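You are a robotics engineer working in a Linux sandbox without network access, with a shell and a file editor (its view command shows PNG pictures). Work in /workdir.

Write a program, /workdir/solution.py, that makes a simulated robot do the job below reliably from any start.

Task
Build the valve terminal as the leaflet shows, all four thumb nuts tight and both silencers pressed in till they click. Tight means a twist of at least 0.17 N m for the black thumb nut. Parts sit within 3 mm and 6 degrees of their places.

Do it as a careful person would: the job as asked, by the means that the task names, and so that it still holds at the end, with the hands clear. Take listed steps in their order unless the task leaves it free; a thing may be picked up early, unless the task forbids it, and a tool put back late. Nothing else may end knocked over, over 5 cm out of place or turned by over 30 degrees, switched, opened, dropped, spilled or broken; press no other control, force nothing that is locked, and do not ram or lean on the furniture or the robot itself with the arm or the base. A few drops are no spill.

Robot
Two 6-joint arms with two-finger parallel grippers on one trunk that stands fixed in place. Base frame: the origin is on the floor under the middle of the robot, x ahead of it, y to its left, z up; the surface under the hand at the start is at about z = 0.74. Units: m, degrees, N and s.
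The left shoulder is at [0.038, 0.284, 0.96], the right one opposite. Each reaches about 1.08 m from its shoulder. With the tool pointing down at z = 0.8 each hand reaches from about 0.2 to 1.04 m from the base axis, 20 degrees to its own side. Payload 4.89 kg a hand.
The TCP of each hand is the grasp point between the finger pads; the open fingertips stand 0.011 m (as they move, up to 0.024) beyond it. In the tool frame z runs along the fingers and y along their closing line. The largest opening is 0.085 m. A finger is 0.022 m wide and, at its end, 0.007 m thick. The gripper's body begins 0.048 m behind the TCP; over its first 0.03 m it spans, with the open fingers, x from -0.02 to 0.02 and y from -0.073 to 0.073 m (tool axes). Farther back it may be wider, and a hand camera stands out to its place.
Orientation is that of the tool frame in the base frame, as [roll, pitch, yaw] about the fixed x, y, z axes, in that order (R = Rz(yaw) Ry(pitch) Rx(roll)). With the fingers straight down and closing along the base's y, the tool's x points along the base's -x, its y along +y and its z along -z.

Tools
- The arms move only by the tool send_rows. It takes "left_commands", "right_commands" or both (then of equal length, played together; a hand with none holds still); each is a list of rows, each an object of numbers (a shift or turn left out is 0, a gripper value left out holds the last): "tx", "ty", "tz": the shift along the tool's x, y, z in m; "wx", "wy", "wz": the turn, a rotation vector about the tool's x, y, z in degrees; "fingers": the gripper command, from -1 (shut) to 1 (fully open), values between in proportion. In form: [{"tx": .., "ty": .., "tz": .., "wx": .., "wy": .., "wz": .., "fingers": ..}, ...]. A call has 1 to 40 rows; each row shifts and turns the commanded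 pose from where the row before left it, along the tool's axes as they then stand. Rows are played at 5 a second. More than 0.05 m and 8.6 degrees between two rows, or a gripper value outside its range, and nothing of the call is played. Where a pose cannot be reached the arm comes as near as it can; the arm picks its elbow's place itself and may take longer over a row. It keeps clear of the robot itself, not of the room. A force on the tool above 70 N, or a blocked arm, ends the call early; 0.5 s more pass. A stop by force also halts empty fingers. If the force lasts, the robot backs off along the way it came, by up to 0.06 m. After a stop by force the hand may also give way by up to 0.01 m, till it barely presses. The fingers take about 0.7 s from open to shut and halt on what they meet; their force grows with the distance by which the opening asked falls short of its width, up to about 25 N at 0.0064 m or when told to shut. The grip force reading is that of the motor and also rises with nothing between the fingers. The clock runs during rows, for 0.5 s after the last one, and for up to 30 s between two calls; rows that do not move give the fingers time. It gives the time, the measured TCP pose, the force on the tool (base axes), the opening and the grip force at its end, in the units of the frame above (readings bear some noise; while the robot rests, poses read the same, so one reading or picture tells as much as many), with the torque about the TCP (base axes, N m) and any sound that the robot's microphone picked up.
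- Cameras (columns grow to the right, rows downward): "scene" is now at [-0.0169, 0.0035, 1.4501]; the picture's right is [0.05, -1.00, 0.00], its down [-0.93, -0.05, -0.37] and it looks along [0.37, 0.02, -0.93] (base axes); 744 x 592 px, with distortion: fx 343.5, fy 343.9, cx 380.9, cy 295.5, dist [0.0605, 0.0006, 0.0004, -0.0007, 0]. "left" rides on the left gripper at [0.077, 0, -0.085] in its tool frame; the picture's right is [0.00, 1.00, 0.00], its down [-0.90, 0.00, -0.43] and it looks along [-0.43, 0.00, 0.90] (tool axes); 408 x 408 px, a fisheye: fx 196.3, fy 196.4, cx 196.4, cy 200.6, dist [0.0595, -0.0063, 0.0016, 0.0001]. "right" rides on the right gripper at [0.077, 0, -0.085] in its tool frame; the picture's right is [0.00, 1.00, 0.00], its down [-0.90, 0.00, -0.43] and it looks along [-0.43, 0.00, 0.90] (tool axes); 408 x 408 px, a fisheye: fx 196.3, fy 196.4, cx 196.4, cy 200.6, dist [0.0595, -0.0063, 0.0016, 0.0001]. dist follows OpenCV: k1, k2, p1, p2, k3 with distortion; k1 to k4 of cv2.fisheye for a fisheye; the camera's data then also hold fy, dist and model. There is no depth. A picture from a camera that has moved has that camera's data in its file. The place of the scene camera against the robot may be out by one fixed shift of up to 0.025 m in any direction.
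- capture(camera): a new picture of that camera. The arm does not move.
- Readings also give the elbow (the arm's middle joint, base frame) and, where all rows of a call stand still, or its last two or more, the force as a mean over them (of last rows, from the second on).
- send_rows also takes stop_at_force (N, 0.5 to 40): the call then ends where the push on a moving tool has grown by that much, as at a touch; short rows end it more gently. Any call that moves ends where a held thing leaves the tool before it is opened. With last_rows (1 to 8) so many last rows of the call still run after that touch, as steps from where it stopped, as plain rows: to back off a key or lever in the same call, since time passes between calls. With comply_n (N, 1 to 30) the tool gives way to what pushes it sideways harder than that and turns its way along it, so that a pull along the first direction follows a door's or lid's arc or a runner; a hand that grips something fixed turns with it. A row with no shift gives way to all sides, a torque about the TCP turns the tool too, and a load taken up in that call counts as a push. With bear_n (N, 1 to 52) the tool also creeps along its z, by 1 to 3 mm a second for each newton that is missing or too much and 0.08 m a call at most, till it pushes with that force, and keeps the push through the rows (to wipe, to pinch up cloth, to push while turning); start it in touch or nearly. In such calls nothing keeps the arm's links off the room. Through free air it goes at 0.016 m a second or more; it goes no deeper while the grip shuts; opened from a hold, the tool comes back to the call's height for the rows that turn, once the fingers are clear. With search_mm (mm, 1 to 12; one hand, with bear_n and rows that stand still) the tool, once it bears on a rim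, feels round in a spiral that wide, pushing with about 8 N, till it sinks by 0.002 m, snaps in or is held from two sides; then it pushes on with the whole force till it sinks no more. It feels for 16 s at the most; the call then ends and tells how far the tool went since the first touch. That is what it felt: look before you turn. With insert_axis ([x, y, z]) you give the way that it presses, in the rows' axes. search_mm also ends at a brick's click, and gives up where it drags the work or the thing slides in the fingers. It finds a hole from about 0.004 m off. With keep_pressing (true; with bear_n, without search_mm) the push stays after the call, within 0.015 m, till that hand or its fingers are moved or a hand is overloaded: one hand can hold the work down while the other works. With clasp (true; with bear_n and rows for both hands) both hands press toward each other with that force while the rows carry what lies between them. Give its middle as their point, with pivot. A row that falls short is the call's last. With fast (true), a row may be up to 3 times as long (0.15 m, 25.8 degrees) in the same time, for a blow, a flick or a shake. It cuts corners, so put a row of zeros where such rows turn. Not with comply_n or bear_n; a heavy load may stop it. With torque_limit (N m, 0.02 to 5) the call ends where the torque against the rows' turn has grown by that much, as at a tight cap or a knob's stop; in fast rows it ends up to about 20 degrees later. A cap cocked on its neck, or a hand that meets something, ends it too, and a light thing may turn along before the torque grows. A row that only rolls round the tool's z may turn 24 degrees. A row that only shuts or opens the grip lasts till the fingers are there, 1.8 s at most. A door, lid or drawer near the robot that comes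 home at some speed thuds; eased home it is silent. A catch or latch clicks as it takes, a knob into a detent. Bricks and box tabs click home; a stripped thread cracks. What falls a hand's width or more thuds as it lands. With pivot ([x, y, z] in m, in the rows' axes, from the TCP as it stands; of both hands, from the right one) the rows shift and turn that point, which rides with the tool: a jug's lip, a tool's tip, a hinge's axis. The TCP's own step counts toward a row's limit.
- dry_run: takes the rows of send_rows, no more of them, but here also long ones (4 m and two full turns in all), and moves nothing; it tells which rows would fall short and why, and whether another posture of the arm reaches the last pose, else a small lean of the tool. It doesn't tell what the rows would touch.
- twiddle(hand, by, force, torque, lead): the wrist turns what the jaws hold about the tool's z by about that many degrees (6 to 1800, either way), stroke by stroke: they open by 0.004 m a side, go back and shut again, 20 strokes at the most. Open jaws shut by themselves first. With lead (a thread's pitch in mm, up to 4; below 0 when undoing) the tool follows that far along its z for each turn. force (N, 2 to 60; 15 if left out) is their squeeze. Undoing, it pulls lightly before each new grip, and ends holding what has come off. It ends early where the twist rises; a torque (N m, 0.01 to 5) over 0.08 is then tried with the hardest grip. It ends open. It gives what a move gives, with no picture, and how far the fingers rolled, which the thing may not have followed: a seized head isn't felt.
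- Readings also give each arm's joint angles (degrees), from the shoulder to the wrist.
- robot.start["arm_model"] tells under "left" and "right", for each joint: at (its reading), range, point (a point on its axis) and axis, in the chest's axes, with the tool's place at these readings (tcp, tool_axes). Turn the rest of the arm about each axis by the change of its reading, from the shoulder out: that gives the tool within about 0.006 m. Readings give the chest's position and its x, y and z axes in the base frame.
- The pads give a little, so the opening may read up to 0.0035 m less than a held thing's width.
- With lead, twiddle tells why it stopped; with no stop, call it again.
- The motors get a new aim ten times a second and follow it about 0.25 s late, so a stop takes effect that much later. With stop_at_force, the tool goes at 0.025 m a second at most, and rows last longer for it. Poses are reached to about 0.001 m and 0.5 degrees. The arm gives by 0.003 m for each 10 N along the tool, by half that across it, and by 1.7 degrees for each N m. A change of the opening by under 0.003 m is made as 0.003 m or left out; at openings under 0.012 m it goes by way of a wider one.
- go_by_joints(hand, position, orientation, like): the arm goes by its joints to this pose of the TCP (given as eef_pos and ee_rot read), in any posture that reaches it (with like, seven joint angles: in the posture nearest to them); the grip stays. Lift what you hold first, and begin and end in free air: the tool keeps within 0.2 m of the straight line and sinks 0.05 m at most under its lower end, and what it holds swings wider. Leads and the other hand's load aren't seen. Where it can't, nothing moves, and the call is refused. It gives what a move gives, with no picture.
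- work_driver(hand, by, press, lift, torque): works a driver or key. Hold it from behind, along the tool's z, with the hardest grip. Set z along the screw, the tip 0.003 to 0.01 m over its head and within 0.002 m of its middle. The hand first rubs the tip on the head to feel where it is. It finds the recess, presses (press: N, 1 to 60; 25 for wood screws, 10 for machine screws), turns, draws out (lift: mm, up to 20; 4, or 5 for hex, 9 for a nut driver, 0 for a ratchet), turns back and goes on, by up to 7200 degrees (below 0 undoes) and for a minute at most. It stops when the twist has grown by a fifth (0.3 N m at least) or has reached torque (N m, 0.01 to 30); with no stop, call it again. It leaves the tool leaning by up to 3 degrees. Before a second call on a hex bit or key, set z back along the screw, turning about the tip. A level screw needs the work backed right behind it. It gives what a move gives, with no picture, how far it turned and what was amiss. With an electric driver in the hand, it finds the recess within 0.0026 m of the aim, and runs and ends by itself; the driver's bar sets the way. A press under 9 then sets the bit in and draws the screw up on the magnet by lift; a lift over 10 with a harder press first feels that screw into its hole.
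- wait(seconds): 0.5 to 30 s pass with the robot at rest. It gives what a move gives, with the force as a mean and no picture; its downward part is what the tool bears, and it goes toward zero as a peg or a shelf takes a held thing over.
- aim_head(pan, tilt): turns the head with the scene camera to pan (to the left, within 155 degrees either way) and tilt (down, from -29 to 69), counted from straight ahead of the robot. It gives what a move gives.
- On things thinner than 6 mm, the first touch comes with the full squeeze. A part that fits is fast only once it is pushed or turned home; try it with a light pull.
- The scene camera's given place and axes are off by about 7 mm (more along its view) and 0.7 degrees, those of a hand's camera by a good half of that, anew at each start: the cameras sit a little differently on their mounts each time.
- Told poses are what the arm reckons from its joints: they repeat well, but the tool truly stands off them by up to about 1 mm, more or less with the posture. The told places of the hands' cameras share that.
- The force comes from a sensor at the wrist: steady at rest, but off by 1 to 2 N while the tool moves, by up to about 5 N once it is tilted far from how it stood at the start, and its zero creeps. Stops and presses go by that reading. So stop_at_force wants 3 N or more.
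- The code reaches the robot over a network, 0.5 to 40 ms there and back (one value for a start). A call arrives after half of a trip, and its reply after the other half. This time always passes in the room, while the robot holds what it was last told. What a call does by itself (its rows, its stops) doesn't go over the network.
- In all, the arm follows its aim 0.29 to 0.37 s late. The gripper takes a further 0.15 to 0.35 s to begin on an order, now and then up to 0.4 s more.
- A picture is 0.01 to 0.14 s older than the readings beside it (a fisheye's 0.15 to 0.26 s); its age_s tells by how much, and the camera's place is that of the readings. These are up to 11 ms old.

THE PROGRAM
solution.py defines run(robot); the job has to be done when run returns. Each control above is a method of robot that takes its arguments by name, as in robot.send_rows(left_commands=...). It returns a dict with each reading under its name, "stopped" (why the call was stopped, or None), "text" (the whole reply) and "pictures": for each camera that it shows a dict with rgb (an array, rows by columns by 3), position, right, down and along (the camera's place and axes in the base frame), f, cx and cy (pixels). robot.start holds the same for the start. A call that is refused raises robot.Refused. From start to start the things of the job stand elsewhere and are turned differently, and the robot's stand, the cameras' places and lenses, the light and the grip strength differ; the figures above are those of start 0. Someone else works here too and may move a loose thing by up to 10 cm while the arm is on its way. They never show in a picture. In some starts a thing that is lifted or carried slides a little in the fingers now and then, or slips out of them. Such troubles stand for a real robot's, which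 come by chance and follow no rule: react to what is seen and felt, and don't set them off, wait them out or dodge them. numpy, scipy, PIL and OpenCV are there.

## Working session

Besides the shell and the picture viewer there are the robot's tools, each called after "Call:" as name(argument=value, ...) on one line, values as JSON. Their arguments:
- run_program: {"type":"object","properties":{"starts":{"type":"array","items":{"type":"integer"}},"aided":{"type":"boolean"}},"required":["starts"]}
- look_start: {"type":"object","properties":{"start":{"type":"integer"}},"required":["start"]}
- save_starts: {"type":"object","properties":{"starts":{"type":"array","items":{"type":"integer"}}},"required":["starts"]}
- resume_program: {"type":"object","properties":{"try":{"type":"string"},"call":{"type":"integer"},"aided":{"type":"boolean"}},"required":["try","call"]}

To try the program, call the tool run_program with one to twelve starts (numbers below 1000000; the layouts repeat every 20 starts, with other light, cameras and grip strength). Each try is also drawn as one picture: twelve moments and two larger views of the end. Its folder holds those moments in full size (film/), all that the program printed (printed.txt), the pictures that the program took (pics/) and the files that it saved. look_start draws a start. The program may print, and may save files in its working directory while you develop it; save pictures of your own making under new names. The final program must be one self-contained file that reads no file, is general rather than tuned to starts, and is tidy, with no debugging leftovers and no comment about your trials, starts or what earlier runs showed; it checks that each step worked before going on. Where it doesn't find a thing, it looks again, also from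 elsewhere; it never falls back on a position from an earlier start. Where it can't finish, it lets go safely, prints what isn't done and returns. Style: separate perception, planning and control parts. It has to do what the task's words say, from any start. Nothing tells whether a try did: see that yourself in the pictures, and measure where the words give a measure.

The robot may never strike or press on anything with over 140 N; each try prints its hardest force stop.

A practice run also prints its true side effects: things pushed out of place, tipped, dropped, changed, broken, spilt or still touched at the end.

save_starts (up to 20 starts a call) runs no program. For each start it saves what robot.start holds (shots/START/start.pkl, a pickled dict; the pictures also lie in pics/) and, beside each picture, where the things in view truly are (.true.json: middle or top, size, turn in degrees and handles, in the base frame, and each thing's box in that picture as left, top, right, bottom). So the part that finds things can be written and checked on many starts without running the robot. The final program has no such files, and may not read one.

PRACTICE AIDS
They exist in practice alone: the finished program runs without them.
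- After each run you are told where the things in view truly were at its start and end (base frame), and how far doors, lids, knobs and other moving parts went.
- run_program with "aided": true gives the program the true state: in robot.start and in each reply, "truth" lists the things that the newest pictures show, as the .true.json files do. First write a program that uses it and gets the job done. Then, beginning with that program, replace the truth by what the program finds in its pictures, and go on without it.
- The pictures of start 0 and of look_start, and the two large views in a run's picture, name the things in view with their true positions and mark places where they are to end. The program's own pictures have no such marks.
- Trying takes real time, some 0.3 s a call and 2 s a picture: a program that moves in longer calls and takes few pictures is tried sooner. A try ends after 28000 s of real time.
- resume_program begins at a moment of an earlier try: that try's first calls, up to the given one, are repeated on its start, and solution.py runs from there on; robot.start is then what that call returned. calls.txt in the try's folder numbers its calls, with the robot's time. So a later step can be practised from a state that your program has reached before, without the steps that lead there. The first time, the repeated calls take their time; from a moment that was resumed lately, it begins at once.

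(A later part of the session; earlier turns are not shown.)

```bash
cd /workdir/dev; cat src/q_job.py
```

```text
def spread_views(earlier, slant):
    """A merit for viewpoints: that far off the vertical, and away from the earlier directions."""
    return lambda tool, sight: (min([60] + [angle_between(sight, other) for other in earlier]) / 40
                                - abs(angle_between(sight, Z) - slant) / 40)


class Lookout:
    """Takes the hands where their cameras see what the bench needs to know. One hand works, the other is parked."""

    TRAVEL_WIDTH = 0.04

    def __init__(self, robot):
        self.robot, self.hands = robot, [Hand(robot, name) for name in HANDS]
        self.hand = self.bench = None
        self.sweeps = 0

    def use(self, arm):
        """Make the hand of that arm the working one; with None both are parked."""
        if self.hand and self.hand.arm is not arm:
            middle = pointing_down((0.45, 0.25 * self.hand.arm.side, 1.1))
            obstacles = self.bench.obstacles()
            if not self.hand.travel(self.hand.arm.park, obstacles) and not (
                    self.hand.travel(middle, obstacles) and self.hand.travel(self.hand.arm.park, obstacles)):
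                raise Setback("there is no way to park the arm")
        self.hand = next((hand for hand in self.hands if hand.arm is arm), None)
        return self.hand

    def take_stock(self):
        for hand in self.hands:
            hand.move(raised(hand.aim, 1.15), hand.arm.park)
            hand.set_opening(self.TRAVEL_WIDTH)
        self.hand = None
        self.look_over_table()
        for hand in self.hands:
            self.use(hand.arm)
            self.calibrate_camera()
        self.sweep()

    def look_over_table(self):
        for pan, tilt in ((0, 55), (0, 65), (25, 55), (-25, 55), (0, 40)):
            self.robot.aim_head(pan=pan, tilt=tilt)
            data = self.robot.capture(camera="scene")["pictures"]["scene"]
            axes = Rotation.from_matrix(np.c_[data["right"], data["down"], data["along"]]).as_matrix()
            picture = Picture(data["rgb"], Camera(data, pose()), pose(data["position"], axes))
            mat = find_mat(picture)
            if mat:
                self.bench = Bench(picture, mat)
                return
        raise Setback("the work mat is nowhere to be seen")

    def look(self, target, distance, merit, more_obstacles=()):
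        """A list with one picture of the target from the best viewpoint; empty if none can be reached."""
        obstacles = self.bench.obstacles() + list(more_obstacles)
        failed = []
        for tool in self.hand.space(obstacles).viewpoints(self.hand.aim, target, distance, merit):
            if any(alike(tool, other, 0.06, 45) for other in failed):
                continue
            if self.hand.travel(tool, obstacles):
                return [self.hand.picture()]
            failed.append(tool)
            if len(failed) == 12:
                break
        return []

    def look_round(self, target, distance, count, slant=25, earlier=()):
        """The earlier pictures and so many more of the target, each from another side."""
        pictures = list(earlier)
        for _ in range(count):
            merit = spread_views([unit(p.eye - target) for p in pictures], slant)
            new = self.look(target, distance, merit)
            if not new and len(pictures) < 2 and not self.hand.load:
                self.use(next(hand.arm for hand in self.hands if hand is not self.hand))
                new = self.look(target, distance, merit)
            pictures += new
        if len(pictures) < 2:
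            raise Setback("the camera cannot get to where it should look from")
        return pictures

    def calibrate_camera(self):
        """Learn how the working hand's camera sits on its mount, and where the manifold stands."""
        bench = self.bench
        doubt = [bench.leaflet.moved(-bench.mat.pose[:3, 1] * 0.05)]

        def rolled(yaw):
            wanted = pointing_down(0 * Z, yaw * self.hand.arm.side)
            return lambda tool, sight: sight[2] - gap(tool, wanted)[1] / 60

        for distance in (0.28, 0.36, 0.24):
            pictures = self.look(bench.manifold.middle, distance, rolled(0), doubt)
            if not pictures:
                continue
            bench.manifold = orient_manifold(bench.manifold, pictures)
            middle = carry(bench.manifold.pose, (-0.026, 0, 0))
            for yaw in (-100, -10, 80):
                pictures += self.look(middle, 0.17, rolled(yaw), doubt)
            pictures += self.look(middle, 0.2, lambda tool, sight: -angle_between(sight, Z - 0.6 * X) / 30, doubt)
            if calibrate(bench.manifold, pictures) > 0.42:
                bench.refine_furniture(pictures)
                return
            bench.manifold = find_manifold(pictures, bench.mat, bench.leaflet)
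        raise Setback("the manifold cannot be made out")

    def sweep(self):
        """Look over the whole work area, each time from other places."""
        across, rows, slant = (((0, 0.21, 0.42), (-0.1, 0.12), 0), ((0.08, 0.28, 0.48), (-0.14, 0.02, 0.22), 25),
                               ((-0.05, 0.14, 0.35, 0.5), (-0.08, 0.1, 0.3), 35))[self.sweeps % 3]
        self.sweeps += 1
        pictures = []
        for hand in sorted(self.hands, key=lambda hand: hand is not self.hand):
            self.use(hand.arm)
            for number, y in enumerate(rows):
                for x in across[::(-1) ** number]:
                    target = carry(self.bench.mat.pose, (-hand.arm.side * x, y, 0))
                    pictures += self.look(target, 0.27, lambda tool, sight: -abs(angle_between(sight, Z) - slant) / 30
                                          - gap(tool, pointing_down(0 * Z))[1] / (100 + 10 * slant))
        self.bench.refine_furniture(pictures)
        self.bench.update_parts(pictures)

    def search_near(self, point):
        """Look for parts round a point, and make sure of the manifold if that is in view."""
        target = np.r_[point[:2], max(MAT_TOP, self.bench.terrain.height(point)) + 0.02]
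        pictures = self.look_round(target, 0.24, 3)
        if np.linalg.norm(self.bench.manifold.middle - target) < 0.2 and not self.bench.track_manifold(pictures):
            self.bench.regain_manifold(pictures)
        self.bench.update_parts(pictures, target)

    def examine(self, part):
        """The part as close pictures show it, and those pictures."""
        point, pictures = part.middle, []
        for slant in (25, 38):
            pictures = self.look_round(point, 0.17, 2, slant, pictures)
            self.bench.update_parts(pictures, point, [part])
            found = [other for other in self.bench.loose
                     if other.kind is part.kind and np.linalg.norm(other.middle - point) < 0.02]
            if found and found[0].pose[2, 2] > 0.998 and not self.bench.terrain.uneven(point):
                break
        if not found:
            raise Setback(f"the {part.kind.name} is no longer where it was seen")
        return found[0], pictures


def next_probe(touches):
    """The likeliest offset of a hole, given the offsets tried and their touches' heights over its rim.

    A low touch was in the hole's chamfer."""
    offsets = np.array(list(itertools.product(np.arange(-10, 11), np.arange(-10, 11), [0]))) * 0.5 * MM
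    odds, rim = np.exp(-0.5 * np.sum(offsets ** 2, axis=1) / 0.0015 ** 2), max([0] + [height for _, height in touches])
    for offset, height in touches:
        away = np.linalg.norm(offsets - offset, axis=1)
        odds[away < 0.6 * MM] *= 1e-4
        odds[away <= 1.7 * MM] *= 10 if height < rim - 1.5 * MM else 0.5
    return offsets[odds.argmax()]


class Fitter:
    """Builds the terminal, step by step as the leaflet lists them."""

    ATTEMPTS, KNOCKS = 20, 4
    CLEAR_OF_STUDS = 0.095
    PITCH = MM
    FIRM_TWIST, LEAST_TWIST = 0.27, 0.21  # N m; a tight thumb nut takes 0.17
    WIGGLES = ((0, 0), (0, 0), (3, 0), (0, 1.3), (0, -1.3), (-3, 0), (6, 0), (0, 2.6), (0, -2.6))

    def __init__(self, robot):
        self.robot, self.lookout = robot, Lookout(robot)
        self.failed_grasps, self.spots_used, self.last_handled = [], [], None

    @property
    def bench(self):
        return self.lookout.bench

    @property
    def hand(self):
        return self.lookout.hand

    @property
    def open_slots(self):
        return [slot for slot in LEAFLET_STEPS if not self.bench or self.bench.filled.get(slot) != 0]

    def build(self):
        attempts = collections.Counter()
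        while self.open_slots:
            slot = self.open_slots[0]
            attempts[slot] += 1
            if attempts[slot] > self.ATTEMPTS:
                raise Setback(f"the {slot.name} could not be fitted")
            if sum(hand.knocks for hand in self.lookout.hands) > self.KNOCKS:
                raise Setback("the arms keep meeting something that was not seen")
            try:
                self.work_on(slot)
            except (Setback, self.robot.Refused) as reason:
                print(f"{slot.name}: {reason}")
                self.get_clear()

    def work_on(self, slot):
        if not self.lookout.sweeps:
            self.lookout.take_stock()
        self.put_aside()
        if slot not in self.bench.filled:
            self.advance(slot)
        elif slot.kind is THUMB_NUT:
            self.tighten(slot)
        else:
            self.press_home(slot)

    def get_clear(self):
        """Lift the hand off the work. A part that has slipped but still hangs in the fingers is first let down."""
        hand = self.hand
        with contextlib.suppress(Setback):
            if hand:
                hand.rest()
            if hand and hand.grips_something and not hand.load:
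                hand.feel(shifted(hand.aim, Z * (TABLE_HEIGHT - hand.aim[2, 3])), 0.004)
                hand.set_opening(min(hand.width + SPREAD_TO_TAKE, 0.085))
                hand.withdraw()
            if hand and hand.aim[2, 3] < TABLE_HEIGHT + 0.2:
                hand.feel(shifted(hand.aim, Z * 0.05), 0.005, 10)

    def planner(self, part, slot):
        def penalty(hand):
            return lambda tool: 0.5 * (hand is not self.hand) + 1.5 * sum(
                alike(tool, failed, 0.008, 20) for failed in self.failed_grasps)
        return Planner(self.bench, part, slot, {hand.arm: penalty(hand) for hand in self.lookout.hands},
                       self.spots_used)

    def choose_part(self, slot):
        """A loose part for the slot. If one has gone missing, it is looked for first."""
        lookout, spares = self.lookout, lambda: self.bench.spares(slot.kind)
        point, self.last_handled = self.last_handled, None
        if point is not None:
            searches = [functools.partial(lookout.search_near, spot) for spot in (point, *self.bench.nooks(point))]
            for search in [*searches, lookout.sweep]:
                if spares()[1]:
                    search()
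        while not spares()[0]:
            if lookout.sweeps > 3:
                raise Setback(f"no {slot.kind.name} can be found")
            lookout.sweep()
        seat = self.bench.seat(slot)[:3, 3]
        return min(spares()[0], key=lambda part: np.linalg.norm(part.middle - seat))

    def advance(self, slot):
        """Make one move toward filling the slot, or else one that makes room. The manifold is cleared first."""
        part = self.choose_part(slot)
        if self.bench.stray:
            return self.dig_out(self.bench.stray)
        part, pictures = self.inspect(part, slot)
        if not self.transfer(part, pictures, slot):
            hindrance = self.bench.hindrance(part, slot)
            if not (hindrance and self.transfer(*self.inspect(hindrance))):
                self.dig_out(part)

    def dig_out(self, part):
        """Bring a part to a free spot, or else take off an unfastened part that is mounted beside it."""
        if not self.transfer(*self.inspect(part)):
            neighbour = self.bench.neighbour(part)
            if not (neighbour and self.transfer(self.bench.unmount(neighbour), [])):
                raise Setback(f"there is no way to take the {part.kind.name}")

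    def inspect(self, part, slot=None):
        """Examine a part with the hand that is likely to take it."""
        first = next(self.planner(part, slot).transfers(), None)
        self.lookout.use(first.arm if first else min((hand.arm for hand in self.lookout.hands),
                                                     key=lambda arm: np.linalg.norm(arm.base - part.middle)))
        self.last_handled = part.middle
        return self.lookout.examine(part)

    def transfer(self, part, pictures, slot=None):
        """Bring a part to the slot, or put it where it can be taken better. Tells whether there was a way."""
        transfer = self.approach(part, slot)
        if not transfer:
            return False
        self.take(part, transfer.grasp, pictures)
        if not self.carry_over(transfer.target, self.CLEAR_OF_STUDS - slot.place[2] * MM if transfer.final else 0.03):
            raise Setback(f"there is no way to carry the {part.kind.name}")
        if transfer.final:
            self.mount(slot, inverse(self.bench.seat(slot)) @ transfer.target)
        else:
            self.set_down(transfer.target)
        return True

    def approach(self, part, slot):
        """Bring a hand before the part, for the best transfer that the robot can carry out; None if there is none."""
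        for transfer in self.planner(part, slot).transfers():
            hand, grip = self.lookout.use(transfer.arm), transfer.grasp.pose
            start, end = part.pose @ grip, transfer.target @ grip
            if (hand.reaches(backed(start, STAND_OFF), start, shifted(start, Z * 0.1))
                    and hand.reaches(shifted(end, Z * 0.1), end, backed(end, STAND_OFF))
                    and hand.travel(backed(start, STAND_OFF), self.bench.obstacles())):
                return transfer
        return None

    def take(self, part, grasp, pictures):
        hand = self.hand
        hand.set_opening(grasp.opening)
        if not self.bench.confirm(part, pictures + [hand.picture()]):
            raise Setback(f"the {part.kind.name} has moved")
        tool = part.pose @ grasp.pose
        hand.move(backed(tool, STAND_OFF - 0.005))
        if not hand.feel(tool, 0.005, 5):
            hand.move(tool)
        arrived = alike(hand.tool, tool, 0.003, 2)
        if arrived:
            hand.set_opening(0)
        if arrived and hand.holds(grasp.width):
            self.bench.loose.remove(part)
            off = (inverse(tool) @ hand.tool)[:3, 3] * (1, 0, 1)
            hand.load = Load(part.shape, inverse(grasp.pose @ pose(off)), part.kind, part.quality, grasp)
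            space = hand.space(self.bench.obstacles())
            lifts = [shifted(hand.aim, Z * height) for height in (0.03, 0.05, 0.07, 0.09)]
            if not hand.feel(next((lift for lift in lifts if space.room(lift) > 0.005), lifts[-1]), 0.005, 12):
                return
        self.failed_grasps += [tool, tool @ turned(Z * 180)]
        trouble = "is caught on something" if hand.load else "did not come between the fingers"
        hand.let_go(grasp.opening)
        hand.withdraw()
        raise Setback(f"the {part.kind.name} {trouble}")

    def carry_over(self, frame, height):
        """Carry the load to that height above a pose of its own. Tells whether there was a way."""
        try:
            return self.hand.travel(shifted(frame @ inverse(self.hand.load.pose), Z * height), self.bench.obstacles())
        finally:
            self.last_handled = self.hand.tool[:3, 3]

    def set_down(self, frame):
        """Lower the load toward a pose of its own till it rests on something, and let go."""
        hand, load = self.hand, self.hand.load
        tool = frame @ inverse(load.pose)
        if not hand.feel(shifted(tool, Z * 0.006), 0.003):
            hand.feel(shifted(tool, -Z * 0.008))
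        self.bench.loose.append(Part(load.shape, hand.tool @ load.pose, load.kind, load.quality))
        self.spots_used.append(frame[:3, 3])
        hand.let_go(load.grasp.width + SPREAD_TO_LET_GO)
        hand.withdraw()

    def put_aside(self):
        """Set down on the mat what the working hand still holds."""
        if not (self.hand and self.hand.load):
            return
        hand, load = self.hand, self.hand.load
        planner = self.planner(Part(load.shape, hand.aim @ load.pose, load.kind), None)
        now_up = planner.part.pose[2, :3]
        for up in [*sorted(load.grasp.stands, key=lambda up: -(now_up @ up)), now_up]:
            for frame in itertools.islice(planner.spots(hand.arm, load.grasp, hand.aim, up), 8):
                if hand.reaches(frame @ load.grasp.pose) and self.carry_over(frame, 0.03):
                    return self.set_down(frame)
        self.set_down(shifted(planner.part.pose, Z * (TABLE_HEIGHT - planner.part.middle[2])))

    def sight_slot(self):
        """Measure the manifold, and the load if there is one, in a new picture."""
        hand, picture, held = self.hand, self.hand.picture(), []
        if hand.load:
            hand.load.pose = measure_load(hand.load, picture)
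            if hand.load.slide > 0.011:
                raise Setback(f"the {hand.load.kind.name} has slid too far in the fingers")
            held = [Body(hand.load.shape, picture.carrier @ hand.load.pose)]
        if not self.bench.track_manifold([picture], held):
            self.bench.regain_manifold(self.lookout.look_round(self.bench.manifold.middle, 0.27, 2))
            raise Setback("the manifold was not where it had been")
        return picture

    def mount(self, slot, spun):
        """Put the load on its stud or into its port, spun as planned if it is round."""
        hand, load = self.hand, self.hand.load
        seated = lambda: self.bench.seat(slot) @ spun @ inverse(load.pose)
        self.sight_slot()
        hand.move(raised(seated(), hand.aim[2, 3]))
        if hand.feel(shifted(seated(), Z * (slot.entry + 0.01)), 0.005):
            raise Setback("something stands over the slot")
        self.sight_slot()
        hand.snaps = 0
        self.slide_home(slot, self.find_entry(slot, seated()))
        if lean_of(hand.aim) > 10 and not hand.is_hemmed_in():
            raise Setback(f"the {slot.kind.name} went down beside its place")
        hand.let_go(load.grasp.width + SPREAD_TO_LET_GO)
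        hand.withdraw()
        picture = self.sight_slot()
        if not slot.rest and not self.bench.is_seated(slot, [picture]):
            pictures = self.lookout.look_round(self.bench.seated(slot).middle, 0.2, 2, 38, [picture])
            if not self.bench.is_seated(slot, pictures):
                raise Setback(f"the {slot.kind.name} does not sit at its place")
        self.bench.filled[slot] = slot.rest
        self.last_handled, self.spots_used, self.lookout.sweeps = None, [], 1

    def find_entry(self, slot, seated):
        """Probe till the load goes over its stud or into its port. Gives the tool's pose for its place below."""
        hand, touches = self.hand, []
        while len(touches) < 24:
            offset = next_probe(touches)
            tool = shifted(seated, offset)
            above = shifted(tool, Z * (slot.entry + 0.004))
            hand.move(raised(hand.aim, above[2, 3]), above)
            hand.feel(shifted(tool, Z * (slot.entry - 0.005)), force=5)
            height = (hand.tool - tool)[2, 3] - slot.entry
            if height < -0.003:
                return tool
            touches.append((offset, height))
        hand.move(shifted(hand.aim, Z * 0.02))
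        raise Setback(f"the {slot.kind.name} does not go on")

    def slide_home(self, slot, tool):
        """Lower the load till it rests. If it lands too high it is tipped and swung a little, at last drawn off."""
        hand = self.hand
        for tip, yaw in self.WIGGLES:
            height = (hand.aim - tool)[2, 3]
            pivot = self.bench.manifold.pose @ pose(slot.foot + Z * min(slot.entry - height, 0.03))
            wiggled = pivot @ turned((tip, 0, yaw)) @ inverse(pivot) @ tool
            if tip or yaw:
                hand.move(shifted(wiggled, Z * (height + 0.003)))
            if not (height > 0.02 and hand.feel(shifted(wiggled, Z * 0.018), 0.004, 10)
                    or hand.feel(shifted(wiggled, Z * (slot.rest - 0.005)), force=5 if slot.rest else 8)):
                hand.move(shifted(tool, Z * (slot.entry + 0.015)))
                raise Setback(f"the {slot.kind.name} comes to rest on nothing")
            if (hand.tool - wiggled)[2, 3] < slot.rest + min(0.006, (slot.entry - slot.rest) / 2):
                return
        if not hand.feel(shifted(tool, Z * (slot.entry + 0.015)), 0.004, 15):
            raise Setback(f"the {slot.kind.name} does not slide down")

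    def go_over(self, slot, choose):
        """Bring a hand above a slot. choose gives for an arm a tool pose there, or None."""
        for hand in sorted(self.lookout.hands, key=lambda hand: hand is not self.hand):
            tool = choose(hand.arm)
            if tool is not None and self.lookout.use(hand.arm).travel(backed(tool, STAND_OFF), self.bench.obstacles()):
                return hand
        raise Setback(f"no hand gets to the {slot.name}")

    def lost(self, slot):
        """Count a slot as empty again, so that its part is looked for round it. Gives the setback."""
        self.last_handled = self.bench.seated(slot, self.bench.filled.pop(slot)).middle
        return Setback(f"the {slot.kind.name} is not where it was put")

    def tighten(self, slot):
        """Run a thumb nut down with a light grip, stroke by stroke, and tighten it with a firm one."""
        bench, grasp = self.bench, max(grasps_of(THUMB_NUT), key=lambda grasp: -grasp.cost - lean_of(grasp.pose))
        place = lambda: (bench.seat(slot, 1.5 * MM) @ grasp.pose)[:3, 3]
        around = [body for body in bench.obstacles() if gap(body.pose, bench.seat(slot, bench.filled[slot]))[0] > 1e-6]
        ranges = {hand.arm: screwing_range(hand.arm, around, pointing_down(place()), grasp.width)
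                  for hand in self.lookout.hands}
        hand = self.go_over(slot, lambda arm: pointing_down(place(), ranges[arm][0]) if len(ranges[arm]) > 8 else None)
        yaws, opening = ranges[hand.arm], grasp.width + SPREAD_TO_LET_GO
        hand.set_opening(opening)
        self.sight_slot()
        start, stroke = pointing_down(place(), yaws[0]), yaws[0] - yaws[-1]
        hand.move(backed(start, STAND_OFF - 0.005))
        try:
            if hand.feel(start, 0.005, 5):
                raise Setback("the fingers did not get round the thumb nut")
            self.screw(slot, start, stroke, grasp.width)
        finally:
            hand.let_go(opening)
            hand.withdraw()
        bench.filled[slot] = 0.0

    def screw(self, slot, start, stroke, width):
        """The nut is tight when two strokes with the firm grip have ended at the torque limit."""
        hand, turns, snug, stops, limit = self.hand, 0.0, False, 0, self.FIRM_TWIST
        for _ in range(int(2.5 * slot.rest / self.PITCH * 360 / stroke)):
            hand.move(start)
            hand.set_opening(0 if snug else width - 0.0035)
            if not hand.holds(width):
                raise self.lost(slot)
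            if snug:
                angle, resisted = hand.roll(min(stroke, 120), per_row=4, torque_limit=limit)
                stops += resisted
                limit = self.FIRM_TWIST if resisted else max(self.LEAST_TWIST, limit - 0.03)
                if stops == 2:
                    return
            else:
                angle, resisted = hand.roll(stroke, advance=self.PITCH * stroke / 360, torque_limit=0.1)
            turns += angle / 360
            snug = resisted or stops > 0 or turns > slot.rest / self.PITCH + 0.7
            hand.set_opening(width + SPREAD_TO_LET_GO)
            hand.roll(-angle)
        raise Setback("the thumb nut does not get tight")

    def press_home(self, slot):
        """Press a silencer in with the tips of the shut fingers till it clicks."""
        bench, snaps = self.bench, self.hand.snaps
        place = lambda: carry(bench.seat(slot), Z * (SILENCER.high[2] + fingertip(0)))

        def choose(arm):
            space, tools = Space(arm, bench.obstacles(), 0), [pointing_down(place(), yaw) for yaw in range(0, 360, 30)]
            return min((tool for tool in tools if space.room(shifted(tool, Z * 0.008)) > 0.003), default=None,
                       key=lambda tool: arm.strain(tool) + gap(tool, self.hand.aim)[1] / 300)

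        hand = self.go_over(slot, choose)
        hand.set_opening(0)
        self.sight_slot()
        tool, hand.snaps = pose(place(), hand.aim[:3, :3]), snaps
        hand.move(shifted(tool, Z * 0.012))
        there = hand.feel(shifted(tool, -Z * 0.004))
        for force in (20, 28, 36):
            if there and not hand.snaps:
                hand.bear(force)
        height = (hand.tool - tool)[2, 3]
        hand.withdraw()
        hand.set_opening(Lookout.TRAVEL_WIDTH)
        if not there:
            raise self.lost(slot)
        if not hand.snaps and height > slot.rest / 2:
            raise Setback("the silencer did not click")
        bench.filled[slot] = 0.0

    def finish(self):
        """Put down what is still held, take the hands away, and tell what is not done."""
        for step in (self.put_aside, lambda: self.lookout.use(None)):
            try:
                step()
            except (Setback, self.robot.Refused) as reason:
                print(reason)
        missing = [slot.name for slot in self.open_slots]
        print("Not done: " + ", ".join(missing) if missing else "The valve terminal is built.")


def run(robot):
    fitter = Fitter(robot)
    try:
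        fitter.build()
    except Exception as reason:
        print(f"Stopping: {reason}")
    fitter.finish()
```

```bash
cd /workdir/dev; cat src/g_bench.py src/m_grasps.py
```

```text
class Bench:
    """What is known of the things on the table."""

    MANIFOLD_SLACK = np.array([0.002, 0.002, 1e-6, 1e-3, 1e-3, 0.7])

    def __init__(self, picture, mat):
        self.mat = mat
        self.leaflet = find_leaflet(picture, mat)
        self.manifold = find_manifold([picture], mat, self.leaflet)
        self.loose = []
        self.filled = {}  # for each slot with a part in it, how high that stands above its place

    def seat(self, slot, height=0.0):
        return self.manifold.pose @ pose(np.array(slot.place) * MM + Z * height)

    def seated(self, slot, height=0.0):
        return Part(slot.kind.shape, self.seat(slot, height), slot.kind, 1.0)

    @property
    def mounted(self):
        return [self.seated(slot, height) for slot, height in self.filled.items()]

    @property
    def assembly(self):
        """The manifold and the parts on it as one body."""
        solids = [solid.moved(np.array(slot.place) * MM + Z * height)
                  for slot, height in self.filled.items() for solid in slot.kind.shape.solids]
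        return Body(Shape(*MANIFOLD.solids, *solids), self.manifold.pose)

    @property
    def terrain(self):
        return Terrain(self.mat, [self.manifold, *self.mounted])

    @property
    def stray(self):
        """The highest of the loose parts that lie on the manifold; None if there are none."""
        terrain = self.terrain
        strays = [part for kind in KINDS for part in self.spares(kind)[0] if terrain.is_raised(part.middle)]
        return max(strays, key=lambda part: part.middle[2], default=None)

    def obstacles(self, without=None):
        return [*(Body(shape, self.mat.pose) for shape in (TABLE, WALL, *NEIGHBOURS)), self.mat, self.leaflet,
                self.manifold, *self.mounted, *(part for part in self.loose if part is not without)]

    def spares(self, kind):
        """The loose parts of a kind, and how many more there must be somewhere."""
        needed = sum(slot.kind is kind and slot not in self.filled for slot in LEAFLET_STEPS)
        parts = sorted((part for part in self.loose if part.kind is kind), key=lambda part: -part.quality)[:needed]
        return parts, needed - len(parts)

    def nooks(self, point):
        """Places between the mounted valves where a part that fell near a point may lie hidden, the nearest first."""
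        places = [carry(self.manifold.pose, ((slot.place[0] + 26) * MM, 0, 0))
                  for slot in self.filled if slot.kind in VALVES]
        return sorted((place for place in places if np.linalg.norm((place - point)[:2]) < 0.2),
                      key=lambda place: np.linalg.norm(place - point))

    def hindrance(self, part, slot):
        """The other loose part that comes nearest to this one or to its slot; None if all keep away."""
        gaps = {other: min(other.distance(body, 0.06) for body in (part, self.seated(slot)))
                for other in self.loose if other is not part}
        return min((other for other in gaps if gaps[other] < 0.06), key=gaps.get, default=None)

    def neighbour(self, part):
        """The slot next to a loose part from which the topmost part can simply be lifted; None if there is none."""
        x = carry(inverse(self.manifold.pose), part.middle)[0] / MM
        topmost = {slot.place[0]: slot for slot in LEAFLET_STEPS if slot in self.filled}
        near = [slot for slot in topmost.values() if not slot.rest and self.seated(slot).distance(part, 0.05) < 0.05]
        return min(near, key=lambda slot: abs(slot.place[0] - x) + slot.place[2] / 5, default=None)

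    def unmount(self, slot):
        """Count the part in a slot as a loose one again, and give it."""
        self.loose.append(self.seated(slot, self.filled.pop(slot)))
        return self.loose[-1]

    def survey(self, pictures):
        """A survey of the pictures in which all that is not loose is accounted for."""
        survey = Survey(pictures, self.assembly)
        survey.confine(self.mat)
        for body in (self.mat, self.leaflet, self.manifold, *self.mounted):
            survey.explain(body, grow=3)
        return survey

    def refine_furniture(self, pictures):
        survey = Survey(pictures)
        self.mat = survey.adjust(self.mat, SLIDE / 2, 4)
        survey.confine(self.mat)
        survey.explain(self.manifold)
        self.leaflet = survey.adjust(self.leaflet, SLIDE / 2, 3)

    def track_manifold(self, pictures, others=()):
        """Follow the manifold in close pictures, by its own edges if they show. Tells whether it was found."""
        for trial, screens, share in ((replace(self.manifold), self.mounted, 0.37), (self.assembly, [], 0.28)):
            if fit_edges(trial, pictures, [*screens, *others], self.MANIFOLD_SLACK, reach=3) > share:
                self.manifold.pose = trial.pose
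                return True
        return False

    def regain_manifold(self, pictures):
        """Look for the manifold all round its place, as it may have been moved."""
        steps, known = np.arange(-0.12, 0.13, 0.03), self.assembly
        found = Survey(pictures).place(grid_of(known.shape, known.pose, steps, steps, (-25, 0, 25)), SLIDE)
        fit_edges(found, pictures, [], 3 * self.MANIFOLD_SLACK, reach=6)
        self.manifold.pose = best_by_edges([known, found], pictures, [], self.MANIFOLD_SLACK).pose

    def update_parts(self, pictures, near=None, hints=()):
        """Drop the parts that are gone, add new ones, and measure anew what lies at the point near."""
        survey = self.survey(pictures)

        def remains(part):
            if near is not None and np.linalg.norm(part.middle - near) < 0.02:
                return False
            views = [view for view in survey.views(part.middle, 4) if angle_between(view.eye - part.middle, Z) < 55]
            return len(views) < 2 or survey.quality(part, views) > -0.4

        self.loose = [part for part in self.loose if remains(part)]
        for part in self.loose:
            survey.explain(part)
        for part in find_parts(survey, self.terrain, [self.manifold, *self.mounted, *self.loose], near, hints):
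            if all(part.distance(other, MM) > -0.004 for other in self.mounted):
                self.loose = [other for other in self.loose if part.distance(other, MM) > -0.004] + [part]

    def confirm(self, part, pictures):
        """Whether the last of the pictures still shows the part at its place; if so, that is refined."""
        survey, others = self.survey(pictures[-1:]), [other for other in self.loose if other is not part]
        for other in others:
            survey.explain(other)
        if survey.quality(part, pictures[-1:], if_hidden=0.6) < 0.15:
            return False
        tilt, screens = 0.05 if is_level(part) else 2, [self.manifold, *self.mounted, *others]
        fit_edges(part, pictures, screens, [0.002, 0.002, 0.001, tilt, tilt, 2], reach=3)
        return True

    def is_seated(self, slot, pictures):
        """Whether the pictures show a part at its place in a slot."""
        guesses = [self.seated(slot, height) for height in np.arange(0, slot.entry, 0.003)]
        part = best_by_edges(guesses, pictures, [self.manifold, *self.mounted], [0.001, 0.001, 0.001, 0.5, 0.5, 3])
        return alike(part.pose, self.seat(slot), 0.005, 5) and Survey(pictures).quality(part, pictures) > 0.1


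def best_by_edges(guesses, pictures, others, slack, axes=np.eye(3)):
    """The guess that fits the edges best; a later one has to be clearly better than an earlier one."""
    best, most = None, -1
    for guess in guesses:
        share = fit_edges(guess, pictures, others, slack, axes, reach=2)
        if share > most + 0.06:
            best, most = guess, share
    return best


def measure_load(load, picture):
    """The pose of a held part in the tool frame. It may have slid down between the pads, and tipped a little."""
    tool = picture.carrier
    held, closing = Body(load.shape, tool @ load.pose), tool[:3, 1]
    across = unit(np.cross(closing, Z))
    up = np.cross(across, closing)
    overlap = max((carry(held.pose, load.shape.corners) - carry(tool, Z * fingertip(load.grasp.width))) @ up)
    guesses = [replace(held)] + [held.moved(-up * drop, closing * tip)
                                 for tip in (0, -2.5, 2.5) for drop in np.arange(0.002, max(overlap, 0.013), 0.002)]
    fit = best_by_edges(guesses, [picture], [], [2e-4, 5e-5, 0.002, 0.05, 1, 0.05], np.c_[across, closing, up])
    return inverse(tool) @ fit.pose if np.linalg.norm(fit.middle - held.middle) > 0.0018 else load.pose


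STAND_OFF = 0.065
STEEPEST = 62
FINGER_ROOM = 0.0015
SPREAD_TO_TAKE, SPREAD_TO_LET_GO = 0.012, 0.008


@dataclass(eq=False)
class Grasp:
    """The tool's pose in a part's frame, and the directions that may point up when the part is set down so."""
    pose: np.ndarray
    width: float
    opening: float
    cost: float
    stands: list


def tools_round(kind, axis, width, point, depth, aside=0, yaw_step=30):
    """Tool poses from all sides with the fingertips so far past a spot of the part, and beside it (in mm)."""
    part, offset = Body(kind.shape, pose()), pose((aside * MM, 0, depth * MM - fingertip(width * MM)))
    for angle, side in itertools.product(range(0, 360, 15), (1, -1)):
        along = spin(axis * angle) @ np.roll(axis, 1)
        tool = pose(np.array(point) * MM, np.c_[np.cross(side * axis, along), side * axis, along]) @ offset
        if Body(hand_shape(width + 3), tool).distance(part, MM) >= 0:
            for yaw in range(0, 180, yaw_step) if kind.round and not axis[2] else [0]:
                yield turned(Z * yaw) @ tool


@functools.lru_cache(maxsize=None)
def grasps_of(kind):
    grasps = []
    for rank, (axis, width, point, depths) in enumerate(kind.pinches):
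        for depth in depths:
            for tool in tools_round(kind, axis, width, point, depth):
                hand = carry(tool, hand_shape(width).corners)
                stands = [up for up in kind.stands if angle_between(-tool[:3, 2], np.array(up)) < STEEPEST
                          and (hand @ up).min() > (kind.shape.corners @ up).min() + FINGER_ROOM]
                grasps.append(Grasp(tool, width * MM, width * MM + SPREAD_TO_TAKE,
                                    0.3 * rank + 0.06 * (depths[0] - depth), stands))
    return grasps


@functools.lru_cache(maxsize=None)
def makeshift_grasps(kind):
    """Grasps with the fingertips, barely opened, for a part that has fallen into a tight place."""
    spots = [(axis, width, point) for axis, width, point, _ in kind.pinches]
    spots += [(axis, width, point) for axis, width, *ranges in kind.edges for point in itertools.product(*ranges)]
    return [Grasp(tool, width * MM, (width + 7) * MM,
                  abs(aside) / 10 + np.linalg.norm(np.array(point) * MM - kind.shape.middle) / 0.025, [])
            for axis, width, point in spots for aside in (0, -7, 7)
            for tool in tools_round(kind, axis, width, point, 2, aside, 15)]


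@functools.lru_cache(maxsize=None)
def leads_to_slot(kind, grasp, moves):
    """Whether a part taken with this grasp may be mounted in so many moves, if nothing is in the way."""
    if moves == 1:
        return lean_of(grasp.pose) < kind.slot_lean
    return any(stands_ready(kind, up, moves - 1) for up in grasp.stands)


@functools.lru_cache(maxsize=None)
def stands_ready(kind, up, moves):
    return any(up in grasp.stands and leads_to_slot(kind, grasp, moves) for grasp in grasps_of(kind))


@dataclass(eq=False)
class Transfer:
    """One arm takes a part with a grasp and brings it to a pose: into its slot if final, else onto the mat."""
    arm: Arm
    grasp: Grasp
    target: np.ndarray
    final: bool


class Planner:
    """Finds ways to bring a part to a slot; it is set down and taken anew where it must be turned or handed on.

    Without a slot it finds ways to move the part to a free spot. Spots near the shunned points come last."""

    TRIALS = 1500

    def __init__(self, bench, part, slot, penalties, shunned):
        self.bench, self.part, self.slot, self.penalties, self.shunned = bench, part, slot, penalties, shunned
        self.obstacles, self.trials = bench.obstacles(without=part), 0
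        self.others = [other for other in bench.loose if other is not part]

    def can_grip(self, arm, tool, width, opening):
        """Whether the hand can go along its fingers to this pose, shut there, and rise, while trials are left."""
        self.trials += 1
        opened, shut = Space(arm, self.obstacles, opening), Space(arm, self.obstacles, width)
        return (self.trials < self.TRIALS
                and all(shut.room(shifted(tool, Z * height)) > FINGER_ROOM for height in (0, 0.02, 0.05, 0.09))
                and all(opened.room(backed(tool, distance)) > FINGER_ROOM for distance in (0, 0.02, 0.04, STAND_OFF)))

    def transfers(self):
        """First moves that lead to the slot, the best first. A tilted part is first put on level ground."""
        if self.slot and any(self.bench.seated(self.slot).distance(other, MM) < 0 for other in self.others):
            return
        for moves in range(1 if self.slot and is_level(self.part, 4) else 2, 5):
            self.trials = 0
            yield from self.search(self.part.pose, moves)
        if not self.slot:
            self.trials = 0
            yield from self.rescues()

    def search(self, frame, moves):
        kind, costs = self.part.kind, {}
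        for grasp in grasps_of(kind):
            if lean_of(frame @ grasp.pose) < STEEPEST and leads_to_slot(kind, grasp, moves):
                leans = [lean_of(grasp.pose)] if moves == 1 else [
                    angle_between(-grasp.pose[:3, 2], np.array(up)) for up in self.stands(grasp, moves)]
                costs[grasp] = grasp.cost + (min(leans) / 45) ** 3
        for arm, grasp in self.grips(frame, costs):
            tool = frame @ grasp.pose
            if moves == 1:
                targets = self.seats(arm, grasp, tool)
            else:
                targets = (spot for up in self.stands(grasp, moves)
                           for spot in itertools.islice(self.spots(arm, grasp, tool, up), 4)
                           if not self.slot or any(self.search(spot, moves - 1)))
            for target in itertools.islice(targets, 2):
                yield Transfer(arm, grasp, target, moves == 1)

    def rescues(self):
        """Moves that bring the part onto the mat, tilted as it lies, with any grasp that there is room for."""
        frame = self.part.pose
        rooms = {grasp: self.finger_room(frame, grasp, self.obstacles[::-1])
                 for grasp in makeshift_grasps(self.part.kind) if lean_of(frame @ grasp.pose) < STEEPEST + 8}
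        costs = {grasp: grasp.cost - 0.2 * room / MM for grasp, room in rooms.items() if room > FINGER_ROOM}
        for arm, grasp in self.grips(frame, costs):
            for target in itertools.islice(self.spots(arm, grasp, frame @ grasp.pose, frame[2, :3]), 2):
                yield Transfer(arm, grasp, target, False)

    def grips(self, frame, costs):
        """Up to six grasps for each arm with which it can take the part at that pose, the best first."""
        options = sorted(((cost + arm.strain(frame @ grasp.pose) + penalty(frame @ grasp.pose), arm, grasp)
                          for grasp, cost in costs.items() for arm, penalty in self.penalties.items()),
                         key=lambda option: option[0])
        options[:40] = sorted(options[:40],
                              key=lambda option: option[0] - 0.1 * self.finger_room(frame, option[2], self.others) / MM)
        given = []
        for cost, arm, grasp in options:
            if (cost < np.inf and given.count(arm) < 6
                    and self.can_grip(arm, frame @ grasp.pose, grasp.width, grasp.opening)):
                given.append(arm)
                yield arm, grasp

    @staticmethod
    def finger_room(frame, grasp, bodies):
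        """The gap between the open hand and the nearest of the bodies, at most 5 mm."""
        hand, room = Body(hand_shape(round(grasp.opening / MM)), frame @ grasp.pose), 0.005
        for body in bodies:
            room = room if room < 0 else hand.distance(body, room)
        return room

    def stands(self, grasp, moves):
        return [up for up in grasp.stands if stands_ready(self.part.kind, up, moves - 1)]

    def reachable(self, arm, grasp, tool, frames):
        """Those of the part's poses at which the hand can let go of it, the easiest first."""
        effort = lambda frame: arm.strain(frame @ grasp.pose) + gap(tool, frame @ grasp.pose)[1] / 300
        return (frame for frame in sorted(frames, key=effort)
                if self.can_grip(arm, frame @ grasp.pose, grasp.width, grasp.width + SPREAD_TO_LET_GO))

    def seats(self, arm, grasp, tool):
        yaws = range(0, 360, 15) if self.part.kind.round else [0]
        return self.reachable(arm, grasp, tool, [self.bench.seat(self.slot) @ turned(Z * yaw) for yaw in yaws])

    def free_points(self):
        """Points on the mat with room round them, the best first."""
        grid = itertools.product(np.arange(-0.34, 0.35, 0.04), np.arange(-0.1, 0.11, 0.04), [0])
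        points = carry(self.bench.mat.pose, list(grid))
        things = [carry(body.pose, body.shape.skin) for body in self.obstacles]
        things = np.vstack([skin[skin[:, 2] > MAT_TOP + 0.003] for skin in things])
        room = np.array([np.linalg.norm((things - point)[:, :2], axis=1).min() for point in points])
        inside = [self.bench.manifold.clearance(point + Z * 0.01) < MM for point in points]
        cost = (0.15 * np.linalg.norm(points - self.part.middle, axis=1) - room.clip(0, 0.09)
                + 0.15 * np.linalg.norm(points[:, :2] - (0.5, 0), axis=1) + 0.4 * (0.42 - points[:, 0]).clip(0)
                + sum(0.05 * (np.linalg.norm((points - point)[:, :2], axis=1) < 0.07) for point in self.shunned))
        return [points[index] for index in np.argsort(cost) if room[index] > 0.035 and not inside[index]]

    def spots(self, arm, grasp, tool, up):
        """Poses on the mat to set the part down in, with the direction up pointing upward."""
        kind, tried = self.part.kind, []
        for point in self.free_points:
            if self.trials >= self.TRIALS or any(np.linalg.norm(point - other) < 0.07 for other in tried):
                continue
            tried.append(point)
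            parts = [lying(kind, np.array(up), yaw, point, MAT_TOP) for yaw in range(0, 360, 30)]
            frames = [part.pose for part in parts
                      if all(part.moved(Z * 0.012).distance(body, 0.02) > 0.01 for body in self.obstacles)]
            yield from itertools.islice(self.reachable(arm, grasp, tool, frames), 1)


def screwing_range(arm, obstacles, tool, width):
    """The widest range of yaws, from the highest down, through which an upright hand can roll at a place."""
    solution, spaces = arm.solve(tool), [Space(arm, obstacles, width + spread) for spread in (0, SPREAD_TO_LET_GO)]
    if not solution:
        return []
    free = lambda yaw: all(space.room(pointing_down(tool[:3, 3] + Z * height, yaw)) > 0.003
                           for space in spaces for height in (0, 0.03))
    yaws = np.arange(144, -145, -6) - arm.side * solution[0][0]
    return max((list(run) for is_free, run in itertools.groupby(yaws, free) if is_free), key=len, default=[])
```

```bash
cd /workdir/dev; cat src/p_hand.py src/l_space.py src/k_arm.py
```

```text
# =====================================================================================
# Control
# =====================================================================================

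class Setback(Exception):
    """A step did not work out as planned."""


@dataclass(eq=False)
class Load(Part):
    """A held part; its pose is in the tool frame."""
    grasp: Grasp = None

    @property
    def slide(self):
        """How far the part is from where the fingers took it."""
        return np.linalg.norm(carry(self.grasp.pose, self.middle) - self.shape.middle)


class Hand:
    """One arm with its gripper and camera. Its aim is the pose that the arm was last told to take."""

    def __init__(self, robot, name):
        self.robot, self.name, self.reply = robot, name, robot.start
        self.arm = Arm(robot.start["arm_model"][name], np.array(robot.start["chest position"]))
        self.aim, self.load, self.camera = self.tool, None, None
        self.snaps = self.knocks = 0

    def reading(self, key):
        return self.reply[f"{self.name}_{key}"]

    @property
    def tool(self):
        rotation = Rotation.from_euler("xyz", self.reading("ee_rot"), degrees=True)
        return pose(self.reading("eef_pos"), rotation.as_matrix())

    @property
    def width(self):
        return self.load.grasp.width if self.load else self.reading("width")

    def holds(self, width):
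        return -0.0045 < self.reading("width") - width < 0.0025 and self.reading("grasp_force") > 2

    @property
    def grips_something(self):
        return self.reading("width") > 0.004 and self.reading("grasp_force") > 10

    def space(self, obstacles):
        return Space(self.arm, obstacles, self.width, self.load)

    def rows(self, poses):
        steps = [inverse(a) @ b for a, b in zip([self.aim, *poses], poses)]
        return [dict(zip(("tx", "ty", "tz", "wx", "wy", "wz"), np.r_[step[:3, 3], spin_of(step[:3, :3])].tolist()))
                for step in steps]

    def path(self, corners, step=0.04, turn=8.0, pause=1):
        poses = []
        for start, corner in zip([self.aim, *corners], corners):
            if not alike(start, corner, 1e-5, 0.01):
                poses += glide(self.arm, start, corner, step, turn) + [corner] * pause
        return poses or [self.aim]

    def send(self, rows, **options):
        """Play rows. Tells whether the robot stopped them early."""
        self.reply = self.robot.send_rows(**{f"{self.name}_commands": rows}, **options)
        self.snaps += "heard: snap" in self.reply["text"]
        if self.load and not self.holds(self.load.grasp.width):
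            name, self.aim, self.load = self.load.kind.name, self.tool, None
            raise Setback(f"the {name} slipped out of the fingers")
        return bool(self.reply["stopped"])

    def play(self, poses, **options):
        for first in range(0, len(poses), 40):
            batch = poses[first:first + 40]
            stopped = self.send(self.rows(batch), **options)
            self.aim = batch[-1]
            if stopped or not alike(self.aim, self.tool, 0.02, 10):
                return True
        return False

    def rest(self):
        """Wait till the arm stands still."""
        for _ in range(5):
            before = self.tool
            self.reply = self.robot.wait(seconds=0.5)
            if alike(before, self.tool, 0.0003, 0.15):
                return

    def reaches(self, *corners):
        """Whether the robot can follow a way without meeting itself."""
        rows = self.rows(self.path(corners, step=0.1, turn=25, pause=0))
        return len(rows) <= 40 and "every row" in self.robot.dry_run(**{f"{self.name}_commands": rows})["text"]

    def move(self, *corners):
        """Go through free air, and make sure of having arrived."""
        for way in (corners, corners[-1:], corners[-1:]):
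            stopped = self.play(self.path(way, pause=2))
            if stopped or gap(self.aim, self.tool)[0] > MM:
                self.rest()
            distance, angle = gap(self.aim, self.tool)
            if not stopped and distance < 1.2 * MM and angle < 0.7:
                error = inverse(self.aim) @ self.tool
                self.aim = self.aim @ pose(0.3 * error[:3, 3], spin(0.3 * spin_of(error[:3, :3])))
                return
            self.aim = self.tool
            if stopped:
                self.knocks += 1
                break
        if stopped or distance > 3 * MM:
            raise Setback("the arm did not get where it was sent")

    def travel(self, goal, obstacles):
        """Go round the obstacles to a pose. Tells whether there was a way."""
        route = self.space(obstacles).route(self.aim, goal)
        if not route or not self.reaches(*route):
            return False
        self.move(*route)
        return True

    def feel(self, goal, step=MM, force=4):
        """Go straight toward a pose till something is touched. Tells whether that happened."""
        way = unit(goal[:3, 3] - self.aim[:3, 3])
        touched = self.play(self.path([goal], step), stop_at_force=force)
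        if touched:
            self.aim = shifted(goal, way * ((self.tool - goal)[:3, 3] @ way))
        return touched

    def is_hemmed_in(self):
        """Whether something holds the load from both sides, across the fingers' closing line."""
        middle, across = self.aim, unit(np.cross(self.aim[:3, 1], Z))
        touches = [self.feel(shifted(middle, across * reach)) for reach in (0.006, -0.006)]
        self.move(middle)
        return all(touches)

    def roll(self, angle, per_row=24, advance=0.0, **options):
        """Turn about the fingers' axis, clockwise from above if positive.

        Gives the angle turned, and whether the torque limit ended the turn."""
        count, before = int(np.ceil(abs(angle) / per_row)) or 1, self.reading("joint angles")[-1]
        stopped = self.send([{"wz": float(angle / count), "tz": float(advance / count)}] * count + [{}] * 2, **options)
        resisted = stopped and "torque grew" in self.reply["text"]
        if stopped:
            self.rest()
        self.aim = self.tool if stopped else self.aim @ pose(Z * advance, spin(Z * angle))
        return abs(self.reading("joint angles")[-1] - before), resisted

    def bear(self, force):
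        self.send([{}] * 5, bear_n=force)
        self.aim = shifted(self.aim, Z * (self.tool - self.aim)[2, 3])

    def set_opening(self, width):
        self.send([{"fingers": float(2 * width / 0.085 - 1)}])

    def let_go(self, width):
        self.load = None
        self.set_opening(width)

    def withdraw(self, distance=STAND_OFF):
        self.move(backed(self.aim, distance))

    def picture(self):
        self.rest()
        data = self.robot.capture(camera=self.name)["pictures"][self.name]
        self.camera = self.camera or Camera(data, CAMERA_MOUNT)
        return Picture(data["rgb"], self.camera, self.tool, hand_shape(round(self.width / MM)))

def glide(arm, start, goal, step=0.04, turn=8.0):
    """Poses in small steps from start to goal, rolling the way that the last joint allows."""
    def coordinates(tool):
        lean = swing(-Z, tool[:3, 2])
        yaw = heading((spin(-lean) @ tool[:3, :3] @ FINGERS_DOWN)[:, 0])
        solution = arm.solve(tool)
        if solution:
            rolled = arm.side * (solution[0][5] - solution[0][0])
            yaw = rolled + wrap(yaw - rolled)
        return np.r_[tool[:3, 3], lean, yaw]

    first = coordinates(start)
    change = coordinates(goal) - first
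    angle = np.linalg.norm(change[3:6]) + abs(change[6])
    count = int(np.ceil(max(np.linalg.norm(change[:3]) / step, angle / turn, 0.5)))
    return [pose(c[:3], spin(c[3:6]) @ spin(Z * c[6]) @ FINGERS_DOWN)
            for c in first + change * np.arange(1, count + 1)[:, None] / count]


class Space:
    """Where a hand can go among the obstacles, with its opening and with its load (in the tool frame)."""

    ARM_RADIUS = 0.05
    TRAVEL_ROOM = 0.02

    def __init__(self, arm, obstacles, width, load=None):
        self.arm, self.obstacles, self.load = arm, obstacles + arm.surroundings, load
        self.hand = hand_shape(round(width / MM))

    def room(self, tool, limit=0.01):
        """The smallest gap to an obstacle, at most limit; negative also where the arm does not reach."""
        solution = self.arm.solve(tool)
        if not solution or not self.arm.allows(solution[0]):
            return -1.0
        chain = solution[1][2:]
        links = np.vstack([np.linspace(a, b, 5) for a, b in zip(chain, chain[1:])])
        moving = [Body(self.hand, tool)] + ([Body(self.load.shape, tool @ self.load.pose)] if self.load else [])
        for obstacle in self.obstacles:
            near = obstacle.shape.distance(carry(inverse(obstacle.pose), links), limit + self.ARM_RADIUS)
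            limit = min(limit, near - self.ARM_RADIUS, *(body.distance(obstacle, limit) for body in moving))
            if limit < -0.005:
                break
        return limit

    def passes(self, start, goal, room):
        """Whether the straight way keeps that much room, and the roll goes without a jump."""
        poses = [start] + ([] if alike(start, goal, 1e-6, 1e-3) else glide(self.arm, start, goal, step=0.02))
        if any(self.room(tool, room + MM) < room for tool in poses[1:]):
            return False
        rolls = [solution[0][5] for solution in map(self.arm.solve, poses) if solution]
        return np.all(abs(np.diff(rolls)) < 90)

    def route(self, start, goal):
        """The corners of a way up, across and down from start to goal; None if there is none."""
        leaving, arriving = (np.clip(self.room(end), 0, 0.01) - 0.003 for end in (start, goal))
        far = np.linalg.norm(goal[:2, 3] - start[:2, 3]) > 0.2
        lowest = max(min(start[2, 3], goal[2, 3]), TABLE_HEIGHT + 0.15 * far)
        for height in lowest + np.array([0, 0.02, 0.045, 0.08, 0.13, 0.2, 0.28]):
            up, over = raised(start, height), raised(goal, height)
            if not (self.passes(start, up, leaving) and self.passes(over, goal, arriving)):
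                continue
            midway = glide(self.arm, up, over)
            midway = midway[len(midway) // 2]
            outward = unit((midway[:3, 3] - self.arm.base) * (1, 1, 0))
            for detour in (0, -0.08, 0.1, -0.16, 0.2):
                across = [up, shifted(midway, outward * detour), over] if detour else [up, over]
                if all(self.passes(a, b, self.TRAVEL_ROOM) for a, b in zip(across, across[1:])):
                    return across + [goal]
        return None

    def viewpoints(self, start, target, distance, merit):
        """Free tool poses whose camera has the target in clear view, the best first.

        merit rates a tool pose and the direction from the target to the camera."""
        screens = [body for body in self.obstacles if body.clearance(target) > 0.004]
        close = [body for body in screens if body.clearance(target) < 0.04]
        around, options = target + 0.011 * np.array([X, Y, -X, -Y]), []
        for yaw, lean, aside, farther in itertools.product(
                range(0, 360, 30), (0, 14, -14, 28, -28, -42), (0, 0.5, -0.5), (1, 1.25, 1.6)):
            tool = pointing_down((0, 0, 0), yaw, lean)
            sight = (tool @ CAMERA_MOUNT)[:3, :3] @ unit(np.array([aside, -0.42, 1]))
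            eye = target - sight * distance * farther
            tool[:3, 3] = eye - carry(tool, CAMERA_MOUNT[:3, 3])
            hidden = sum(body.hides(eye, around).mean() for body in close)
            effort = gap(start, tool)[1] / 600 + abs(lean) / 200 + (farther - 1)
            options.append((effort + 2 * hidden - merit(tool, -sight), tool, eye))
        for _, tool, eye in sorted(options, key=lambda option: option[0]):
            free = self.room(tool, 0.03) > self.TRAVEL_ROOM + 0.003
            if free and not any(body.hides(eye, target) for body in screens):
                yield tool


# =====================================================================================
# Planning
# =====================================================================================

class Arm:
    """Kinematics of one arm in its elbow-up posture."""

    def __init__(self, model, chest):
        points, axes = np.array(model["point"]) + chest, np.array(model["axis"])
        self.side = -axes[0][2]
        self.base = points[0]
        self.range = np.delete(np.array(model["range"]), 2, axis=0)
        across = axes[1]
        in_plane = lambda v: np.linalg.norm(np.cross(v, across))
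        self.upper = in_plane(points[3] - points[1])
        self.fore = in_plane(points[4] - points[3])
        tcp, along = np.array(model["tcp"]) + chest, np.array(model["tool_axes"])[2]
        self.tool = (tcp - points[5]) @ along
        wrist = tcp - self.tool * along
        self.link = (wrist - points[5]) @ axes[5] * self.side
        self.offset = (wrist - self.base) @ across
        self.park = pointing_down((0.38, 0.36 * self.side, 1.42))
        mirrored = lambda point: pose(point * (1, -1, 1))
        self.surroundings = [Body(ARM_COLUMN, pose(self.base)), Body(ARM_COLUMN, mirrored(self.base)),
                             Body(UPPER_ARM, mirrored(self.solve(self.park)[1][0])),
                             Body(PARKED_ARM, mirrored(self.park[:3, 3]))]

    def allows(self, joints):
        """Whether the joints keep clear of their ends, and the elbow is neither straight nor folded."""
        return np.all((joints > self.range[:, 0] + 5) & (joints < self.range[:, 1] - 5)) and 14 < joints[2] < 149

    def strain(self, tool):
        """How awkward a tool pose is: about 0 for an easy one, infinite where it is out of reach."""
        solution = self.solve(tool)
        if not solution or not self.allows(solution[0]):
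            return np.inf
        inward, _, elbow, _, _, roll = solution[0]
        return ((lean_of(tool) / 45) ** 3 + abs(roll) / 400 + max(0, inward - 35) / 50
                + max(0, elbow - 130, 45 - elbow) / 25)

    def solve(self, tool):
        """Joint angles and the chain of joint centres for a tool pose; None if out of reach."""
        along = tool[:3, 2]
        wrist = tool[:3, 3] - self.tool * along
        reach = wrist - self.base
        radius = np.hypot(*reach[:2])
        if radius < abs(self.offset) + 0.02:
            return None
        pan = np.arctan2(reach[1], reach[0]) - np.arcsin(self.offset / radius)
        out, across = np.array([np.cos(pan), np.sin(pan), 0]), np.array([-np.sin(pan), np.cos(pan), 0])
        link = unit(np.cross(along, across))
        target = reach - self.link * link
        r, h = target @ out, target[2]
        bend = (r * r + h * h - self.upper ** 2 - self.fore ** 2) / (2 * self.upper * self.fore)
        if abs(bend) > 1:
            return None
        elbow = np.arccos(bend)
        lift = np.arctan2(r, h) - np.arctan2(self.fore * np.sin(elbow), self.upper + self.fore * bend)
        pitch = np.arctan2(-link[2], link @ out)
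        roll = np.arctan2(tool[:3, 1] @ link, -tool[:3, 0] @ link)
        joints = np.degrees([-self.side * pan, lift, elbow, lift + elbow - pitch,
                             np.arccos(-self.side * (along @ across)), -self.side * roll])
        shoulder = self.base + self.offset * across
        knee = self.upper * (np.sin(lift) * out + np.cos(lift) * Z)
        chain = np.array([shoulder, shoulder + knee, self.base + knee,
                          self.base + r * out + h * Z, self.base + target, wrist])
        return joints, chain
```

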